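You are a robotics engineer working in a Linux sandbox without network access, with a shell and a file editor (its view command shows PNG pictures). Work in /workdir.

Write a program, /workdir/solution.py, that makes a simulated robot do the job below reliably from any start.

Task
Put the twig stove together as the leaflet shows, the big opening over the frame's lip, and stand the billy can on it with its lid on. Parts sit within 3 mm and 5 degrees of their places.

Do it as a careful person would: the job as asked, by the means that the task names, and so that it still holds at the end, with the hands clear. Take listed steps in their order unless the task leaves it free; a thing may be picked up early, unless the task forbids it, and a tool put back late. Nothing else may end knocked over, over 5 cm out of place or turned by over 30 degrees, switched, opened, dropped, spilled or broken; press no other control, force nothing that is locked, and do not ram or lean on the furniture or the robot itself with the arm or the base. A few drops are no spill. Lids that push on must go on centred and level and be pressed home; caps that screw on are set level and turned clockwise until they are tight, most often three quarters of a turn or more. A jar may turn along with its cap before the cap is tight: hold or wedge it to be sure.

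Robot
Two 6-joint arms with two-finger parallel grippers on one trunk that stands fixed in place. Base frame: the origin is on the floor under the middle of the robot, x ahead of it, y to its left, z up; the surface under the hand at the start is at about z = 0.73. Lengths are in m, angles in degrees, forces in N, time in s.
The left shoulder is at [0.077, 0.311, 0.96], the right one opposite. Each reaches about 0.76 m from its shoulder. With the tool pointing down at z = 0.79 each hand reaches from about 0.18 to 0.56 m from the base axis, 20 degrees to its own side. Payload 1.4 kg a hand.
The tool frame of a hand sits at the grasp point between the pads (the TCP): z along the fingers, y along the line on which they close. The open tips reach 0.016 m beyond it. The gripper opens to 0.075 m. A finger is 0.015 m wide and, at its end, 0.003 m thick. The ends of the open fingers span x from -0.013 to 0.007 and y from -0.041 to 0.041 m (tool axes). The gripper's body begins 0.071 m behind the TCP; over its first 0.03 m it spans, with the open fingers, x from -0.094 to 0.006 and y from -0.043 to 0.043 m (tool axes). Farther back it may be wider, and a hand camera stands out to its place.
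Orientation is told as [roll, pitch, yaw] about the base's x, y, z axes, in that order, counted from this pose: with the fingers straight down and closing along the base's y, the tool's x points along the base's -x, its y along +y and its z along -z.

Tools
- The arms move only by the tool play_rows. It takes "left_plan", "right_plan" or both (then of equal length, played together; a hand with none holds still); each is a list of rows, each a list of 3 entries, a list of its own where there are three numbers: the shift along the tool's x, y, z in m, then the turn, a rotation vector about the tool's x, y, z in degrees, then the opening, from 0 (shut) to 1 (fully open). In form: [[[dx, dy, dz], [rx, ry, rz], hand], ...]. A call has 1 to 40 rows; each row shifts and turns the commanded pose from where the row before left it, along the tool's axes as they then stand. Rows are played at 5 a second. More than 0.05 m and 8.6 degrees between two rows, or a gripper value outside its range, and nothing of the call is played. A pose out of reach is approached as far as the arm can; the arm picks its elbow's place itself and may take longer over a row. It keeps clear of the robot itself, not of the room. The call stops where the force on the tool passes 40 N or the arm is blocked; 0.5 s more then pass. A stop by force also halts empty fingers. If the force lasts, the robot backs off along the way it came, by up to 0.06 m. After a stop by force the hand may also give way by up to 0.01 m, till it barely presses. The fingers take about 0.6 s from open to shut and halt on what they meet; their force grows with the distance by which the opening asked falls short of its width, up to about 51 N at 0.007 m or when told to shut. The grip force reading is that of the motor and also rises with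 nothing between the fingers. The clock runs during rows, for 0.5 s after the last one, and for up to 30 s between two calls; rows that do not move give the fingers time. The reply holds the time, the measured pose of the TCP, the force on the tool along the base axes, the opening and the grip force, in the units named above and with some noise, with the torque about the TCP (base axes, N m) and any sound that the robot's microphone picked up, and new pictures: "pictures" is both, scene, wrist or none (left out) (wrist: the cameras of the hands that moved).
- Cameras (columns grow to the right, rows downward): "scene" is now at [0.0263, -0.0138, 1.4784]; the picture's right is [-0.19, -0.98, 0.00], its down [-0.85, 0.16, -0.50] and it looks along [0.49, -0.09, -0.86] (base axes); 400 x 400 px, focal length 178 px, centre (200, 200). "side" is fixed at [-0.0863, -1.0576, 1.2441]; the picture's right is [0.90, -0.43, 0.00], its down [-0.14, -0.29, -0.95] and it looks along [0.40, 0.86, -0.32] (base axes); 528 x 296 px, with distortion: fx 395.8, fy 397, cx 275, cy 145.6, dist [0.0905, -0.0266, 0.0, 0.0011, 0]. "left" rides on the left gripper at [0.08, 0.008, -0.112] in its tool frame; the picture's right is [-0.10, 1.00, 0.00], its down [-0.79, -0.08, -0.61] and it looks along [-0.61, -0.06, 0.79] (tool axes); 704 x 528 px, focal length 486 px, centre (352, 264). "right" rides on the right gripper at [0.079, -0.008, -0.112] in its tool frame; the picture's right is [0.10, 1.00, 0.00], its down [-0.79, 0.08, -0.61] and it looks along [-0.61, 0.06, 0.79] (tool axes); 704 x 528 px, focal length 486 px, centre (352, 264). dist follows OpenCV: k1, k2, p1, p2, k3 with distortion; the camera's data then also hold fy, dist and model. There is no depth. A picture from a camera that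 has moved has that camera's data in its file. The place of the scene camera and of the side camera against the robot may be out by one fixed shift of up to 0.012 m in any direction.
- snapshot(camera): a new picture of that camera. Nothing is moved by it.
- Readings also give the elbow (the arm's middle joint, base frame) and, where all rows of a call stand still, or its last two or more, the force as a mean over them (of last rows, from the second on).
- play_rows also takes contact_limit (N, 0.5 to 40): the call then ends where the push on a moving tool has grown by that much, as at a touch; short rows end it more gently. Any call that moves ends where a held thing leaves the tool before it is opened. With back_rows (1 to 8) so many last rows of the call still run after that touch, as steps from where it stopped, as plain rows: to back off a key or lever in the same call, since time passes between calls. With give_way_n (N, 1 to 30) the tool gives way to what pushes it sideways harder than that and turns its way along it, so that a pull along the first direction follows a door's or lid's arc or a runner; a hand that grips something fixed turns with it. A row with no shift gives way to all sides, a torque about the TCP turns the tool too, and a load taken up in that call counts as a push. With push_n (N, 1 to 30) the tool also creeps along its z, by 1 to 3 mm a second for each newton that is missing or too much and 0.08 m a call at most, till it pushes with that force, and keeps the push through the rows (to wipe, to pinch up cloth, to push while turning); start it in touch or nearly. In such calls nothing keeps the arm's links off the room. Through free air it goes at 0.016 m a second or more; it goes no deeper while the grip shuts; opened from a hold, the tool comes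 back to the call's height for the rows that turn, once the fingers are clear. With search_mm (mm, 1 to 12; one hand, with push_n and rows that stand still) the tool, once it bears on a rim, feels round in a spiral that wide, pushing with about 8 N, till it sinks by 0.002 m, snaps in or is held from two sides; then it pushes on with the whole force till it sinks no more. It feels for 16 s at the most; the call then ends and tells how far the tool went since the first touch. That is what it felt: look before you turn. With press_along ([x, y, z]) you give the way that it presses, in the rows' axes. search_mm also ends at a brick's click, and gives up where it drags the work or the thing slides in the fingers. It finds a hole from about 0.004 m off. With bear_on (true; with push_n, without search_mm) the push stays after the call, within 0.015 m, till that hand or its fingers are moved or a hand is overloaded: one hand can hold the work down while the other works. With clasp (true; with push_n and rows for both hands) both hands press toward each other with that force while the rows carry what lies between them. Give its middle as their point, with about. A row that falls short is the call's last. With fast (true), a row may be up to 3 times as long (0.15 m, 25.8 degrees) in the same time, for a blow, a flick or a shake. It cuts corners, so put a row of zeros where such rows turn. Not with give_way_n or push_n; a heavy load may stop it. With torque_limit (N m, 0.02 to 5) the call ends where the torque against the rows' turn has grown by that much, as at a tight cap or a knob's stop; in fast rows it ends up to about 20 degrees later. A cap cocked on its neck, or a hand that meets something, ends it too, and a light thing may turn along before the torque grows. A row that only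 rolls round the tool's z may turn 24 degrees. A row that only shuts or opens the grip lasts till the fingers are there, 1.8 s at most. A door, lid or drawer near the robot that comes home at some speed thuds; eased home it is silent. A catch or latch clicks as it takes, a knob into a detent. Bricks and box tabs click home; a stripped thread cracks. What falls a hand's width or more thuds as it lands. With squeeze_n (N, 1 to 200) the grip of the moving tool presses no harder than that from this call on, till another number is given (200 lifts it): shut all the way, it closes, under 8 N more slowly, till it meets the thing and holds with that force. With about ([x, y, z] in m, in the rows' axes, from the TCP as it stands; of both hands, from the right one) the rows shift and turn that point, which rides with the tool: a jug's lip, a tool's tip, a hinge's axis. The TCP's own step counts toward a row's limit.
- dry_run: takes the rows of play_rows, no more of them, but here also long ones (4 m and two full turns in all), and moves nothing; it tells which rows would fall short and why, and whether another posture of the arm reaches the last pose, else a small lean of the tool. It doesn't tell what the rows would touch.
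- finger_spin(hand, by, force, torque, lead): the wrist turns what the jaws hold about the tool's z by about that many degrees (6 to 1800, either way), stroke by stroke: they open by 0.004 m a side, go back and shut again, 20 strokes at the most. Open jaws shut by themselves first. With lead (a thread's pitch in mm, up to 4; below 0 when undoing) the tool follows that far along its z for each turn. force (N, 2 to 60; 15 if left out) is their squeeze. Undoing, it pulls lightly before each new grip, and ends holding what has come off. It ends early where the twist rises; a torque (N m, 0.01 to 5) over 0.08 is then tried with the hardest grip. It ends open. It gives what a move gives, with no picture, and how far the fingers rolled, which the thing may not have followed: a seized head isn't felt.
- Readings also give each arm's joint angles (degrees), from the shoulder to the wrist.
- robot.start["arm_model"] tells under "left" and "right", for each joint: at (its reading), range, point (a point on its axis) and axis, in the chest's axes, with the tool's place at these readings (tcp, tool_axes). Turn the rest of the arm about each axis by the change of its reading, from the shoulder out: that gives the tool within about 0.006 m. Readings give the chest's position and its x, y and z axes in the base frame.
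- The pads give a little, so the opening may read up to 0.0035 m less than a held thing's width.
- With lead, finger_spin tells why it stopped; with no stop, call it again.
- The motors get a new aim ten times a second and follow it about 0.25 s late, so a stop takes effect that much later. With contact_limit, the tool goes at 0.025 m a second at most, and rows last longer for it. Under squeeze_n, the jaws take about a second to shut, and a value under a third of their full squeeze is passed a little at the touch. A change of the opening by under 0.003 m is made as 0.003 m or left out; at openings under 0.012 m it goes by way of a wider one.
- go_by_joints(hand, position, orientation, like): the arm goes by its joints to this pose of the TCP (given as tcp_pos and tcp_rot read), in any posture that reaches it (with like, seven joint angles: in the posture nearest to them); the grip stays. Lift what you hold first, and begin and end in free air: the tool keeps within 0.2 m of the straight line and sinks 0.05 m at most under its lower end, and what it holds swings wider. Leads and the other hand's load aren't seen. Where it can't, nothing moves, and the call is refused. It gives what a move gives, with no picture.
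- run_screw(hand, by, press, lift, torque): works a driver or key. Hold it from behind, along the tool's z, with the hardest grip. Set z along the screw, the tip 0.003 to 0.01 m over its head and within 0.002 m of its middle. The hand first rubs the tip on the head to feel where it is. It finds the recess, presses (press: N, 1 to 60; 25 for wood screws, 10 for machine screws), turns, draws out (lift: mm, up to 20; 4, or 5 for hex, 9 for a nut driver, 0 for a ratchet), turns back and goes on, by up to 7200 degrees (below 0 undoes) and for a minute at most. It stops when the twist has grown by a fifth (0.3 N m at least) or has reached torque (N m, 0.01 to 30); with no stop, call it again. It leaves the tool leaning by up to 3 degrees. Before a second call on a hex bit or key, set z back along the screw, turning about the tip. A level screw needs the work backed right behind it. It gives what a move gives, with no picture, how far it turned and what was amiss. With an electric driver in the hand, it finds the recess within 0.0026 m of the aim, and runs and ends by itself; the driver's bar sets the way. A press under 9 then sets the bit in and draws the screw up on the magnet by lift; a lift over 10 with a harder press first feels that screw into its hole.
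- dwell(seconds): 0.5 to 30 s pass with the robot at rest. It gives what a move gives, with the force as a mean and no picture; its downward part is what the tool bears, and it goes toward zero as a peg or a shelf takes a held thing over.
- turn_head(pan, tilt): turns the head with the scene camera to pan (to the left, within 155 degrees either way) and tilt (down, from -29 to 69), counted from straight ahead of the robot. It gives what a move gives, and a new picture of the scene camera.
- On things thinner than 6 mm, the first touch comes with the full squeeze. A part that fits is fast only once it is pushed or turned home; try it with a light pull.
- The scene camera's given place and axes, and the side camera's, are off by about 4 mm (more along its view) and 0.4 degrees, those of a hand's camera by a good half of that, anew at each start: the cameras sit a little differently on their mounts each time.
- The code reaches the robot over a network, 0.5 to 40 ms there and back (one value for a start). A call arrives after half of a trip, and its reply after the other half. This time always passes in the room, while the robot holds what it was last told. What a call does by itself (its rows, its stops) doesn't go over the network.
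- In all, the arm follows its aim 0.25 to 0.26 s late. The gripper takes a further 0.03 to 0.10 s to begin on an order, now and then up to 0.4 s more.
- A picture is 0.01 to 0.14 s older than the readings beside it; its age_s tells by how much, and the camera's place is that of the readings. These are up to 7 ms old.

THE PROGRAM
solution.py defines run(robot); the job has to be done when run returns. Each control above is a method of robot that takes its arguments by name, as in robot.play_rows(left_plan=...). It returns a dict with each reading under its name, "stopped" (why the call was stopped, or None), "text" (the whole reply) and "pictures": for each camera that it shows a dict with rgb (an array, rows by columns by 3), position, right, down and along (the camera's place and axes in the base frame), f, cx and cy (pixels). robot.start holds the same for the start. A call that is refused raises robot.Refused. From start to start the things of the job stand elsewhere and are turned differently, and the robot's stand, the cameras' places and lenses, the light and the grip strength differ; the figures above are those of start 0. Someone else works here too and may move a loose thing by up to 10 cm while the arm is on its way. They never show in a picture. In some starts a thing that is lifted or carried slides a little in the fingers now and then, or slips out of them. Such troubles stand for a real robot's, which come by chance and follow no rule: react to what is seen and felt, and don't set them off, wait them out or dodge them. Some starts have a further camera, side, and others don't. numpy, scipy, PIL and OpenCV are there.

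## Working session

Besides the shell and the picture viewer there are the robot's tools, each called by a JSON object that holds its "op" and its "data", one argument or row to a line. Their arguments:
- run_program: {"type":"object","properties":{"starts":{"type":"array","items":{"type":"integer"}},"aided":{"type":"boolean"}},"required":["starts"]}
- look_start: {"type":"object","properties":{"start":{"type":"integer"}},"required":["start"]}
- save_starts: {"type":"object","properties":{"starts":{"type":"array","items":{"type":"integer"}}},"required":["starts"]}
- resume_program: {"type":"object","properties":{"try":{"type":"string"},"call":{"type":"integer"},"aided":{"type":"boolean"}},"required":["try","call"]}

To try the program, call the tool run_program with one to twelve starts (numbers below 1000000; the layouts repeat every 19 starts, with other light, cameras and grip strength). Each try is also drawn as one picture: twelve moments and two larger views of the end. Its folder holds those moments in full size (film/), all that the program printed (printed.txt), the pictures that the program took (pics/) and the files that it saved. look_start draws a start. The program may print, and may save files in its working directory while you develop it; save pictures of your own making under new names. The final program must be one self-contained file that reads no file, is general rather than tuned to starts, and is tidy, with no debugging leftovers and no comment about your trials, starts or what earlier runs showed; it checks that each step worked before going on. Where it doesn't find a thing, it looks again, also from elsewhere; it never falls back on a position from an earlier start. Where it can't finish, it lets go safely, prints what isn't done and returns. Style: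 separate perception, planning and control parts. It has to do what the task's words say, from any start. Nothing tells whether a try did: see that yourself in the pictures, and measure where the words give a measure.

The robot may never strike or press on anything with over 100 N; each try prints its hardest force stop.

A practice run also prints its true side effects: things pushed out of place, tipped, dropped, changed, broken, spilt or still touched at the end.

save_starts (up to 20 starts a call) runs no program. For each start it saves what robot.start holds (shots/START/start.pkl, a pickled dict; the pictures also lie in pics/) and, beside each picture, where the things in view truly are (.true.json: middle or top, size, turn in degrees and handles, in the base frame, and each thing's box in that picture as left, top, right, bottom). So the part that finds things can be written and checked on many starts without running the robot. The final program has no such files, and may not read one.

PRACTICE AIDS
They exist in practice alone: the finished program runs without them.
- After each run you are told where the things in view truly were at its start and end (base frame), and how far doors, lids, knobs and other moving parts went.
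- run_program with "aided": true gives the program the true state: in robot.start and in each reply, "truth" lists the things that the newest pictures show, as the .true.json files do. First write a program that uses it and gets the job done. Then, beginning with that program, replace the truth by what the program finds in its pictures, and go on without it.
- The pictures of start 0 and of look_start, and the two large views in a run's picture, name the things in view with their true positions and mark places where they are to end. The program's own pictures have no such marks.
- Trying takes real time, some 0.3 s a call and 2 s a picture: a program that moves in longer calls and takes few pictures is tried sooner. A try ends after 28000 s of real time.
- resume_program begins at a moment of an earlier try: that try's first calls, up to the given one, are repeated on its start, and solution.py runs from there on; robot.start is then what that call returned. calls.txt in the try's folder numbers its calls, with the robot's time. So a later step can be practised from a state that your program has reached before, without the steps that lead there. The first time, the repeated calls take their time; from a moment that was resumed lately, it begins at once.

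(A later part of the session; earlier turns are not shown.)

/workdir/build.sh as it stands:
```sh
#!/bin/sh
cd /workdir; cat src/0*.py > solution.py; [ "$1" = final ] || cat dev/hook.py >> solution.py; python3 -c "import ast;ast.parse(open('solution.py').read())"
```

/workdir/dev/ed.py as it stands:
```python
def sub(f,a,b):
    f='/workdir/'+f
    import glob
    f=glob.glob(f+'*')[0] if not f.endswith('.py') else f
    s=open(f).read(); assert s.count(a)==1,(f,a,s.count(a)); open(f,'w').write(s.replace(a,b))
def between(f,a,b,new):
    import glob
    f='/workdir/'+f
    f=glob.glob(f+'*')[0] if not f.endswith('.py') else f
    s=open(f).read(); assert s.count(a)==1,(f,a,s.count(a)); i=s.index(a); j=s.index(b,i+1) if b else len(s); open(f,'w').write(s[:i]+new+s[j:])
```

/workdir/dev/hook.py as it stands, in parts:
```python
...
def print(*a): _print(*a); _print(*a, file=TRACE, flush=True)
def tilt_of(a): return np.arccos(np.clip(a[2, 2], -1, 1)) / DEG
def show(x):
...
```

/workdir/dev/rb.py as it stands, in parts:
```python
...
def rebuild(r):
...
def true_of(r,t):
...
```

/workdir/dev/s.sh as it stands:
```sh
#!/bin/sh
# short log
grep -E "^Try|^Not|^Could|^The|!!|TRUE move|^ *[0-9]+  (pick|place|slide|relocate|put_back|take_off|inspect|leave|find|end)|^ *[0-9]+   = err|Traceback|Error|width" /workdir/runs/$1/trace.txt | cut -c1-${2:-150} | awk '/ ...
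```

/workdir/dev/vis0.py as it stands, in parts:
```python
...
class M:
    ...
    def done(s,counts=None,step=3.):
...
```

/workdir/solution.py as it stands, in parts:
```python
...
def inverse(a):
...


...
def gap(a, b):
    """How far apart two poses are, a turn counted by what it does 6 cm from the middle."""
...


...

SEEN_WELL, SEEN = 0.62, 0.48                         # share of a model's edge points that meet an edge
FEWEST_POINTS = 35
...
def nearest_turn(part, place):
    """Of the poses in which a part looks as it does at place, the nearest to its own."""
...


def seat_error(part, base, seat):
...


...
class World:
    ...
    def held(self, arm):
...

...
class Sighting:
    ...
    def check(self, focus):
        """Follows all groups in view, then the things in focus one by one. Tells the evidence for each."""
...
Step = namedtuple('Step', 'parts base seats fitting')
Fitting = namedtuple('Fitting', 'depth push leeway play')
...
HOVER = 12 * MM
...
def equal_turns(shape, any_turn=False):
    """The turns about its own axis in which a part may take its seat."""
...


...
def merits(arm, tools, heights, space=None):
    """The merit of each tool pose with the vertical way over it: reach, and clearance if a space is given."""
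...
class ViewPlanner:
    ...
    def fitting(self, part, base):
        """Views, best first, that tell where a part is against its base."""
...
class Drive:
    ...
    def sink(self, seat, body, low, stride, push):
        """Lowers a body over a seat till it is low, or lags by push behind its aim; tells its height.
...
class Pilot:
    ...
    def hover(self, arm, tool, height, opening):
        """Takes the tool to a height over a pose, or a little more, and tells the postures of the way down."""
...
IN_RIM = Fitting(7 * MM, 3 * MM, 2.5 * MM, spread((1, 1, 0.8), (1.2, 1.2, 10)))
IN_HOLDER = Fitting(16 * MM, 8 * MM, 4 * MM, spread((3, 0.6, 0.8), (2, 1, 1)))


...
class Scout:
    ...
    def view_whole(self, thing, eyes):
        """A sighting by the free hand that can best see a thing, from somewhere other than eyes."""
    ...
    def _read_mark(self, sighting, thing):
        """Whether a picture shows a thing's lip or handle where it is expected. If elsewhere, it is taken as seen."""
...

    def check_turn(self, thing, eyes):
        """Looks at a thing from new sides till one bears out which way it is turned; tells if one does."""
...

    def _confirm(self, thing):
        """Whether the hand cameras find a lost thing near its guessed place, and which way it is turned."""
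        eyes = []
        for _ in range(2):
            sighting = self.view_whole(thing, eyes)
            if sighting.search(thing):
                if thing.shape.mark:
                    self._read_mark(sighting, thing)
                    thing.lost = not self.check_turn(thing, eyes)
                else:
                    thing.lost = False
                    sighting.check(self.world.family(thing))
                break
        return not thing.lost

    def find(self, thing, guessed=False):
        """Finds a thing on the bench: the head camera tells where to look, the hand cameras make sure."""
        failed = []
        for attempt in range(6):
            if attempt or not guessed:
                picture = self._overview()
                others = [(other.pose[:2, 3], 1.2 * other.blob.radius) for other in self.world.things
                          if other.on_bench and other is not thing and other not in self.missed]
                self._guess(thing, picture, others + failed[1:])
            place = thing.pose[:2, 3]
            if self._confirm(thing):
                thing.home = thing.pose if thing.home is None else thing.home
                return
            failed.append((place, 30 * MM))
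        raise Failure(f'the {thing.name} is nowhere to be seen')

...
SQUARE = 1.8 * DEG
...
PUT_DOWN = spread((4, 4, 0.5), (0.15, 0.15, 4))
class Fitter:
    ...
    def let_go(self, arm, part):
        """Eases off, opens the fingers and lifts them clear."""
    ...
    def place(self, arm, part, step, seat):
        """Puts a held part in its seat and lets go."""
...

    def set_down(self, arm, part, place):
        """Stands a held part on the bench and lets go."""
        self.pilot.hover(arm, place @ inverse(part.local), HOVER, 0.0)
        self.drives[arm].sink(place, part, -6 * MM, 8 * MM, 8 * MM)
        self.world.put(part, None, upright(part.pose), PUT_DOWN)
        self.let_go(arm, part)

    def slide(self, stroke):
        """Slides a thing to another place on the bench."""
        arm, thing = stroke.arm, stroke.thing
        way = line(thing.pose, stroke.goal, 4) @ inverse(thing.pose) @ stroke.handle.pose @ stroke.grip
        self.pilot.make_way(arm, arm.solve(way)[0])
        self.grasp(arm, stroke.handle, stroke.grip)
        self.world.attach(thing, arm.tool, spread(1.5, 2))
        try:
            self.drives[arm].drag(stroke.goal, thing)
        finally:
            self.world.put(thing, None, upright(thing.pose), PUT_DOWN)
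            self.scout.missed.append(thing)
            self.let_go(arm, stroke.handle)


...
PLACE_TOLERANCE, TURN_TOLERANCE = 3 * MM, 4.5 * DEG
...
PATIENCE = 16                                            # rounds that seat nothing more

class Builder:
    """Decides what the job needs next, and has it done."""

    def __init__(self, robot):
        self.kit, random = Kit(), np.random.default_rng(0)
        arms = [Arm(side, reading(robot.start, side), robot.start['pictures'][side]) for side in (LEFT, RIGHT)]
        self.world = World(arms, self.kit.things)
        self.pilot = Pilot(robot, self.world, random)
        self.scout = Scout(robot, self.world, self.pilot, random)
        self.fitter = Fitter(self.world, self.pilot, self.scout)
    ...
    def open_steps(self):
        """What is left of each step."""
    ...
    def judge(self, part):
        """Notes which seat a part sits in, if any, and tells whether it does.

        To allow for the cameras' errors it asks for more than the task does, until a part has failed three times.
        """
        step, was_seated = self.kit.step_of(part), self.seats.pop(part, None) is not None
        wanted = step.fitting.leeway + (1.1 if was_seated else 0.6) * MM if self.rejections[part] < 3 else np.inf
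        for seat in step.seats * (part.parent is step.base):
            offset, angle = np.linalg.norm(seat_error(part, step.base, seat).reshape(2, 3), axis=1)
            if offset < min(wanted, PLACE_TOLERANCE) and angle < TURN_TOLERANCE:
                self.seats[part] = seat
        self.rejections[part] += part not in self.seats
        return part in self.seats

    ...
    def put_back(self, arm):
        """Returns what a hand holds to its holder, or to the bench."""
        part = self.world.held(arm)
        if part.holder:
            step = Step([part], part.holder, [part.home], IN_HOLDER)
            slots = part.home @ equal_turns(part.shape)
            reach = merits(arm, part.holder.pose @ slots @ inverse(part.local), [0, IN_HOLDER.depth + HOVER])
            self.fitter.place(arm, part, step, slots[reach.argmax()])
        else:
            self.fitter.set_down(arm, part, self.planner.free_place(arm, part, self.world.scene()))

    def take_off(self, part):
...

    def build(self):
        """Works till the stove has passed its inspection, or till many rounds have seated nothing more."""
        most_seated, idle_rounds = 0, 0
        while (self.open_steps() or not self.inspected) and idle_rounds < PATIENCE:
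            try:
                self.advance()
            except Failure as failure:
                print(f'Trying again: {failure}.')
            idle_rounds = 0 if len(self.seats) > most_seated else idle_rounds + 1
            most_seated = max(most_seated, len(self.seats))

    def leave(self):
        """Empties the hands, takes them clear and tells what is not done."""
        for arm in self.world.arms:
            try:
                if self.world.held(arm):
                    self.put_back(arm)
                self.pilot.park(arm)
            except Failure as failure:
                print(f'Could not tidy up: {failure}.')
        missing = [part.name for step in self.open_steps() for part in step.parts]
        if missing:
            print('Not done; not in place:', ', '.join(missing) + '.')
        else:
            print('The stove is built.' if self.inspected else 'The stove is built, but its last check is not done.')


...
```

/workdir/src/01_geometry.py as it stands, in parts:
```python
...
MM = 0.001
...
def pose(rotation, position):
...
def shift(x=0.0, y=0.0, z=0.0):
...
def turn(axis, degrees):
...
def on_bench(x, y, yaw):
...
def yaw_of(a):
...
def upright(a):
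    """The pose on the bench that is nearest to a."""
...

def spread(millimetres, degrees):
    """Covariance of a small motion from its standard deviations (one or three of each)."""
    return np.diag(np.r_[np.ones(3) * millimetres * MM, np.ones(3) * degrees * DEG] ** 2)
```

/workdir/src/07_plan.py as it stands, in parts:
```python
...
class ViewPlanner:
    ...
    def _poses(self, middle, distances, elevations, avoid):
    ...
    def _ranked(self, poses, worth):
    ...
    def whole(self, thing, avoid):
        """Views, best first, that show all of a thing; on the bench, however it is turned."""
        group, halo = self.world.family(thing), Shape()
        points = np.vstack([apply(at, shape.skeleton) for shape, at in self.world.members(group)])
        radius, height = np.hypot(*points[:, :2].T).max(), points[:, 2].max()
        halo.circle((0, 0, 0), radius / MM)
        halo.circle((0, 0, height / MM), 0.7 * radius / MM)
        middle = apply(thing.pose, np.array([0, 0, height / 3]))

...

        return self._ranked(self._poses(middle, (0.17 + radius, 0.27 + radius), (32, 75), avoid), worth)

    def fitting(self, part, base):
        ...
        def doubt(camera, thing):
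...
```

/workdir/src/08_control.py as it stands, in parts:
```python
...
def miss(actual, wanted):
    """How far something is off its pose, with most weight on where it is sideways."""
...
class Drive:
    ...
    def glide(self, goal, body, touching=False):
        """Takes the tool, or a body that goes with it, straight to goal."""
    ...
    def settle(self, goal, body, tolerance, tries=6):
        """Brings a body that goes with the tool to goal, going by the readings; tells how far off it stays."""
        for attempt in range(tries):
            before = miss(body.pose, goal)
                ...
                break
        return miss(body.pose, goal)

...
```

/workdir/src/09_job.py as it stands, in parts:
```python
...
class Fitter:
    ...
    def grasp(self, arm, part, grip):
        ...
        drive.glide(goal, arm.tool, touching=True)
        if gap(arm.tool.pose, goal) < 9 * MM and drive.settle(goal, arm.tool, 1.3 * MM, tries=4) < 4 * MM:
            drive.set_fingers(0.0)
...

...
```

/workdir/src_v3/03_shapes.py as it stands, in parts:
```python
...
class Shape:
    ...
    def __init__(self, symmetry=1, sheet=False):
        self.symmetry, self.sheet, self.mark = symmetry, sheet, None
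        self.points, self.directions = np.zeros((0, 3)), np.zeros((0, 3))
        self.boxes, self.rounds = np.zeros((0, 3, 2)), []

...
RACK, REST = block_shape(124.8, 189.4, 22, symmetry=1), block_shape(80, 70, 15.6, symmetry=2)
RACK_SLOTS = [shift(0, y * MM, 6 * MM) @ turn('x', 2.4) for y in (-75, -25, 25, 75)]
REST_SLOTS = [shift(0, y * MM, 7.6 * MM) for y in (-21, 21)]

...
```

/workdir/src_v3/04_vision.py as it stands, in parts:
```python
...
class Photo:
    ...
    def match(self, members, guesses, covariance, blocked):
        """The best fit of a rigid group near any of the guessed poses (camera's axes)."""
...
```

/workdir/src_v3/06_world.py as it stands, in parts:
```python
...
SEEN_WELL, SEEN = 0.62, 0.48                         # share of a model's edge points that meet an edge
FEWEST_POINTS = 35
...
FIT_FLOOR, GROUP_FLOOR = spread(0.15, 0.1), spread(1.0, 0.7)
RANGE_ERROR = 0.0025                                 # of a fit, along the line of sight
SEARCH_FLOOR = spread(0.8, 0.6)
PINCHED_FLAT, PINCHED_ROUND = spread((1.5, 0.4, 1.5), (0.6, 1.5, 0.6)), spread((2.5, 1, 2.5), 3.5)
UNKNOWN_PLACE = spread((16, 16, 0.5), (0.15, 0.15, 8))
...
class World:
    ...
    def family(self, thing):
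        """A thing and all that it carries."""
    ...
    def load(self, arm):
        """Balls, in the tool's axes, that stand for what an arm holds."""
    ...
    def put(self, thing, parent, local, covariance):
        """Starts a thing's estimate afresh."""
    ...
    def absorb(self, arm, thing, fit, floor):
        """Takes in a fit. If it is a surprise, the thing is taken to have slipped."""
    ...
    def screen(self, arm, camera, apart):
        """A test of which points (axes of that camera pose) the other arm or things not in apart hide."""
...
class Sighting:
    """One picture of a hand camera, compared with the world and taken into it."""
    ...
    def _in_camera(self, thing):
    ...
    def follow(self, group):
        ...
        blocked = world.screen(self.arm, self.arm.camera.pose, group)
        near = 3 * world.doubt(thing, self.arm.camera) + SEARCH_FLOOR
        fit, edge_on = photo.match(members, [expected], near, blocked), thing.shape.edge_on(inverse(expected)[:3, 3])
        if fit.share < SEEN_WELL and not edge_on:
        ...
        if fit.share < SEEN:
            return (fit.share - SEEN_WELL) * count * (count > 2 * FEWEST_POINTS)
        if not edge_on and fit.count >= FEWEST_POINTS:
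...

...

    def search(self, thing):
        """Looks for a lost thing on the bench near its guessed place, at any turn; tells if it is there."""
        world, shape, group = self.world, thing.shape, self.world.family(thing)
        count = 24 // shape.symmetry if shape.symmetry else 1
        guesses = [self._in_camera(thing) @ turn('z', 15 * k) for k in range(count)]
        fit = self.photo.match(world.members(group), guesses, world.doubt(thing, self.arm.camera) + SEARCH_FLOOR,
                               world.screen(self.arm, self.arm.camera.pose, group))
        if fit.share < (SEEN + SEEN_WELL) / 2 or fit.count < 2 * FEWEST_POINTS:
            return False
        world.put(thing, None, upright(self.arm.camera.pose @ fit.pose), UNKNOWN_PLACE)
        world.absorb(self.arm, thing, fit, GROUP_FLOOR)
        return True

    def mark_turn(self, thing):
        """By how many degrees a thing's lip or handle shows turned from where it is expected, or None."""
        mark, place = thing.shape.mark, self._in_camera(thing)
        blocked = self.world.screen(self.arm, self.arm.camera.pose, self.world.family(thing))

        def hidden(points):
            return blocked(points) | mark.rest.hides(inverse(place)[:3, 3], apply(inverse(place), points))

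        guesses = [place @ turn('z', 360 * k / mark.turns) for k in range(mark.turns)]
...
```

```bash
cd /workdir; cp -r src src_v4; cat > /tmp/e.py <<'E'
from ed import *
between('src/01','def tilt_of','def spread','')
# look-alikes of the rack
sub('src/03',"""        self.symmetry, self.sheet, self.mark = symmetry, sheet, None
""","""        self.symmetry, self.sheet, self.mark = symmetry, sheet, None
        self.look_alikes = []                            # other poses in which it shows much the same edges
""")
sub('src/03',"""REST_SLOTS = [""","""RACK.look_alikes = [shift(0, y * MM) @ turn('z', angle) for y in (0, -50, 50) for angle in (0, 180)][1:]
REST_SLOTS = [""")
between('src/06','    def search(self, thing):','    def mark_turn','''    def search(self, thing):
        """Looks for a lost thing on the bench near its guessed place, at any turn; tells how well it shows."""
        world, shape, group = self.world, thing.shape, self.world.family(thing)
        members, blocked = world.members(group), world.screen(self.arm, self.arm.camera.pose, group)
        count = 24 // shape.symmetry if shape.symmetry else 1
        guesses = [self._in_camera(thing) @ turn('z', 15 * k) for k in range(count)]
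        fit = self.photo.match(members, guesses, world.doubt(thing, self.arm.camera) + SEARCH_FLOOR, blocked)
        for _ in range(2 * bool(fit.count and shape.look_alikes)):
            others = [self.photo.match(members, [fit.pose @ other], spread((5, 5, 2), (1.5, 1.5, 3)), blocked)
                      for other in shape.look_alikes]
            best = max([fit] + others, key=lambda fit: fit.merit)
            if best is fit:
                break
            fit = best
        if fit.share < (SEEN + SEEN_WELL) / 2 or fit.count < 2 * FEWEST_POINTS:
            return 0.0
        world.put(thing, None, upright(self.arm.camera.pose @ fit.pose), UNKNOWN_PLACE)
        world.absorb(self.arm, thing, fit, GROUP_FLOOR)
        return fit.share

''')
sub('src/06',"""        near = 3 * world.doubt(thing, self.arm.camera) + SEARCH_FLOOR
""","""        near = 3 * world.doubt(thing, self.arm.camera) + SEARCH_FLOOR + ANY_ROUND_TURN * bool(thing.shape.rounds)
""")
sub('src/06',"SEARCH_FLOOR = spread(0.8, 0.6)\n","SEARCH_FLOOR, ANY_ROUND_TURN = spread(0.8, 0.6), spread(0, (0, 0, 3))\n")
sub('src/06',"return (fit.share - SEEN_WELL) * count * (count > 2 * FEWEST_POINTS)","return (fit.share - SEEN_WELL) * count * (count > 2 * FEWEST_POINTS and not (edge_on and thing.in_hand))")
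sub('src/07',"""        return self._ranked(self._poses(middle, (0.17 + radius, 0.27 + radius), (32, 75), avoid), worth)
""","""        near = self._poses(middle, (0.17 + radius, 0.27 + radius), (32, 75), avoid)
        return self._ranked(near or self._poses(middle, (0.2 + radius, 0.42 + radius), (15, 75), avoid), worth)
""")
between('src/08','        for attempt in range(tries):','        return miss(body.pose, goal)','''        stuck = 0
        for _ in range(tries):
            before = miss(body.pose, goal)
            if before < tolerance or stuck == 2:
                break
            self.glide(goal, body)
            stuck = stuck + 1 if miss(body.pose, goal) > max(0.9 * before, 5 * MM) else 0
''')
sub('src/09',"drive.settle(goal, arm.tool, 1.3 * MM, tries=4) < 4 * MM","drive.settle(goal, arm.tool, 1.5 * MM) < 4 * MM")
E
cd dev; PYTHONPATH=. python3 /tmp/e.py; cat > sr.py <<'E'
"""offline search test on logged first views"""
from rb import *
import re,os
for run in sys.argv[2:]:
    L,M=mont.load(run);R={r['n']:r for r in L if 'n' in r}
    for l in open(f'/workdir/runs/{run}/trace.txt'):
        m=re.search(r'#(\d+) . search (\w+):(\S+)',l)
        if not m or sys.argv[1] not in m[2]: continue
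        r=R[int(m[1])]
        for rep in range(3):
            W,arm,ph=rebuild(r);T=W.things;t=next(x for x in T if m[2] in x.name);was=t.pose
            if t.shape is RACK:
                for p,s in zip(T[6:10],RACK_SLOTS): p.parent,p.local=t,s
            else:
                for p in T[6:10]: p.lost=True
            for p,s in zip(T[10:],REST_SLOTS): p.parent,p.local=T[4],s
            g=np.random.default_rng(rep);tr=true_of(r,t)
            c=np.array(tr['centre'][:2]) if tr else was[:2,3]
            W.put(t,None,on_bench(*(c+g.normal(size=2)*.016),g.uniform(0,360)),UNKNOWN_PLACE)
            S=Sighting.__new__(Sighting);S.world,S.arm,S.photo=W,arm,ph;t0=time.time();sh=S.search(t)
            print(run,m[1],m[2],m[3],'-> %.2f'%sh,'off',((t.pose[:2,3]-c)/MM).round(),'yaw %.0f'%yaw_of(t.pose),tr and tr['yaw'],'%.0fs'%(time.time()-t0))
E
OMP_NUM_THREADS=1 python3 sr.py holder 020_start6 020_start5 020_start15 020_start16 020_start3 020_start4 020_start7 020_start9 019_start0 019_start1 019_start2
```

```text
020_start6 6 holder 0.68n922 -> 0.83 off [-11.   6.] yaw -127 -128.0 3s
020_start6 6 holder 0.68n922 -> 0.83 off [-11.   6.] yaw -127 -128.0 3s
020_start6 6 holder 0.68n922 -> 0.84 off [-11.   6.] yaw -127 -128.0 3s
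020_start5 6 holder 0.56n918 -> 0.83 off [-9. -4.] yaw -78 -80.0 3s
020_start5 6 holder 0.56n918 -> 0.80 off [-9. -4.] yaw -78 -80.0 3s
020_start5 6 holder 0.56n918 -> 0.83 off [-9. -4.] yaw -78 -80.0 4s
020_start15 6 holder 0.84n937 -> 0.84 off [ 1. -2.] yaw -74 -73.0 4s
020_start15 6 holder 0.84n937 -> 0.84 off [ 1. -2.] yaw -74 -73.0 4s
020_start15 6 holder 0.84n937 -> 0.84 off [ 1. -2.] yaw -74 -73.0 5s
020_start16 6 holder 0.85n928 -> 0.83 off [ 4. -2.] yaw -82 -83.0 4s
020_start16 6 holder 0.85n928 -> 0.83 off [ 4. -2.] yaw -82 -83.0 5s
020_start16 6 holder 0.85n928 -> 0.83 off [ 4. -2.] yaw -82 -83.0 4s
020_start3 7 holder 0.90n917 -> 0.90 off [5. 2.] yaw -101 -101.0 3s
020_start3 7 holder 0.90n917 -> 0.90 off [5. 2.] yaw -101 -101.0 4s
020_start3 7 holder 0.90n917 -> 0.90 off [5. 2.] yaw -101 -101.0 4s
020_start4 6 holder 0.90n829 -> 0.89 off [-1.  4.] yaw -78 -80.0 4s
020_start4 6 holder 0.90n829 -> 0.89 off [-1.  4.] yaw -78 -80.0 4s
020_start4 6 holder 0.90n829 -> 0.89 off [-1.  4.] yaw -78 -80.0 4s
020_start7 6 holder 0.90n764 -> 0.88 off [-9. -4.] yaw -87 -87.0 6s
020_start7 6 holder 0.90n764 -> 0.88 off [-9. -4.] yaw -87 -87.0 5s
020_start7 6 holder 0.90n764 -> 0.88 off [-9. -4.] yaw -87 -87.0 5s
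020_start9 6 holder 0.89n798 -> 0.88 off [-3. -4.] yaw -82 -81.0 5s
020_start9 6 holder 0.89n798 -> 0.88 off [-3. -4.] yaw -82 -81.0 5s
020_start9 6 holder 0.89n798 -> 0.88 off [-3. -4.] yaw -82 -81.0 5s
019_start0 6 holder 0.78n800 -> 0.76 off [ 3. -3.] yaw -73 -72.0 5s
019_start0 6 holder 0.78n800 -> 0.77 off [ 3. -3.] yaw -73 -72.0 3s
019_start0 6 holder 0.78n800 -> 0.76 off [ 3. -3.] yaw -73 -72.0 4s
019_start1 7 holder 0.80n939 -> 0.79 off [-10.  -6.] yaw -107 -106.0 3s
019_start1 7 holder 0.80n939 -> 0.79 off [-10.  -6.] yaw -107 -106.0 4s
019_start1 7 holder 0.80n939 -> 0.78 off [-10.  -6.] yaw -107 -106.0 4s
019_start2 6 holder 0.84n901 -> 0.85 off [-5. -3.] yaw -76 -76.0 3s
019_start2 6 holder 0.84n901 -> 0.85 off [-5. -3.] yaw -76 -76.0 3s
019_start2 6 holder 0.84n901 -> 0.85 off [-5. -3.] yaw -76 -76.0 4s
```

```bash
cd /workdir; cat > /tmp/e.py <<'E'
from ed import *
sub('src/06',"SEEN_WELL, SEEN = 0.62, 0.48                         #","SEEN_PLAINLY, SEEN_WELL, SEEN = 0.75, 0.62, 0.48     #")
between('src/09','    def _confirm(self, thing):','    def find(self','''    def _confirm(self, thing):
        """Whether the hand cameras find a lost thing near its guessed place, and which way it is turned.

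        Unless it shows plainly and cannot be mistaken, two views have to agree.
        """
        eyes, places = [], []
        while thing.lost and len(places) < 4 and len(eyes) < len(places) + 2:
            sighting = self.view_whole(thing, eyes)
            share = sighting.search(thing)
            if share and thing.shape.mark:
                self._read_mark(sighting, thing)
                thing.lost = not self.check_turn(thing, eyes)
                break
            if share:
                agreed = any(gap(nearest_turn(thing, place), thing.pose) < 22 * MM for place in places)
                places.append(thing.pose)
                if agreed or share > SEEN_PLAINLY and not thing.shape.look_alikes:
                    thing.lost = False
                    sighting.check(self.world.family(thing))
        return not thing.lost

''')
sub('src/09',"IN_HOLDER = Fitting(16 * MM, 8 * MM, 4 * MM, spread((3, 0.6, 0.8), (2, 1, 1)))\n",
"IN_RACK = Fitting(16 * MM, 8 * MM, 4 * MM, spread((3, 0.6, 0.8), (2, 1, 1)))\nIN_REST = IN_RACK._replace(depth=8 * MM)\n")
between('src/09','        if part.holder:\n            step = Step','        else:\n            self.fitter.set_down','''        if part.holder:
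            step = Step([part], part.holder, [part.home], IN_RACK if part.holder is self.kit.rack else IN_REST)
            slots = part.home @ equal_turns(part.shape)
            reach = merits(arm, part.holder.pose @ slots @ inverse(part.local), [0, step.fitting.depth + HOVER])
            self.fitter.place(arm, part, step, slots[reach.argmax()])
''')
between('src/09','    def set_down(self','    def slide(self','''    def release(self, arm, place=None):
        """Lowers what a hand holds, where it is or over a place on the bench, till it rests; then lets go."""
        part = self.world.held(arm)
        try:
            self.drives[arm].sink(upright(part.pose) if place is None else place, part, -6 * MM, 8 * MM, 8 * MM)
        finally:
            self.world.put(part, None, upright(part.pose), PUT_DOWN)
            self.scout.missed.append(part)
            self.let_go(arm, part)

    def set_down(self, arm, part, place):
        """Stands a held part on the bench."""
        self.pilot.hover(arm, place @ inverse(part.local), HOVER, 0.0)
        self.release(arm, place)

''')
between('src/09','        for seat in step.seats * (part.parent is step.base):','        self.rejections[part] +=','''        for seat in step.seats * (part.parent is step.base):
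            error = seat_error(part, step.base, seat)
            offset, angle = np.linalg.norm(error.reshape(2, 3), axis=1)
            if offset < PLACE_TOLERANCE and angle < TURN_TOLERANCE and (lenient or snug(error)):
                self.seats[part] = seat
''')
sub('src/09',"""        wanted = step.fitting.leeway + (1.1 if was_seated else 0.6) * MM if self.rejections[part] < 3 else np.inf
""","""        wanted, lenient = step.fitting.leeway + (1.1 if was_seated else 0.6) * MM, self.rejections[part] >= 3
""")
sub('src/09',"""            if offset < PLACE_TOLERANCE and angle < TURN_TOLERANCE and (lenient or snug(error)):
""","""            snug = offset < wanted and abs(error[5]) < 2 * SQUARE
            if offset < PLACE_TOLERANCE and angle < TURN_TOLERANCE and (snug or lenient):
""")
between('src/09','    def build(self):','        missing = [part.name','''    def build(self):
        """Works till the stove has passed its inspection, or till many rounds have seated nothing more."""
        most_seated, idle_rounds = 0, 0
        while (self.open_steps() or not self.inspected) and idle_rounds < PATIENCE:
            attempt(self.advance)
            idle_rounds = 0 if len(self.seats) > most_seated else idle_rounds + 1
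            most_seated = max(most_seated, len(self.seats))

    def leave(self):
        """Empties the hands, takes them clear and tells what is not done."""
        for arm in self.world.arms:
            for way in (self.put_back, self.put_back, self.fitter.release):
                if self.world.held(arm):
                    attempt(way, arm)
            attempt(self.pilot.park, arm)
''')
sub('src/09','''class Builder:
''','''def attempt(action, *arguments):
    try:
        action(*arguments)
    except Failure as failure:
        print(f'Setback: {failure}.')


class Builder:
''')
E
cd dev; PYTHONPATH=. python3 /tmp/e.py; cd ..; sed -i 's/\^Try|/^Setb|^Try|/' dev/s.sh; ./build.sh; grep -n "missed" solution.py | head -30
```

```text
1779:        self.missed = []                                 # things that may not be where they were
1795:        self.missed = [thing for thing in dict.fromkeys(self.missed + gone) if evidence[thing] <= 0]
1873:                          if other.on_bench and other is not thing and other not in self.missed]
1898:        """Looks for a missed thing at these places, which are (parent, pose), and then all over the bench."""
1908:        self.missed = [other for other in self.missed if other is not thing]
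1966:        self.scout.missed.append(part)
2045:            self.scout.missed.append(part)
2064:            self.scout.missed.append(thing)
2122:        """Finds again what has slipped out of a hand or has been missed."""
2132:                self.scout.missed.append(part)
2136:        while self.scout.missed:
2137:            thing = min(self.scout.missed, key=lambda thing: thing.root is not thing)
```

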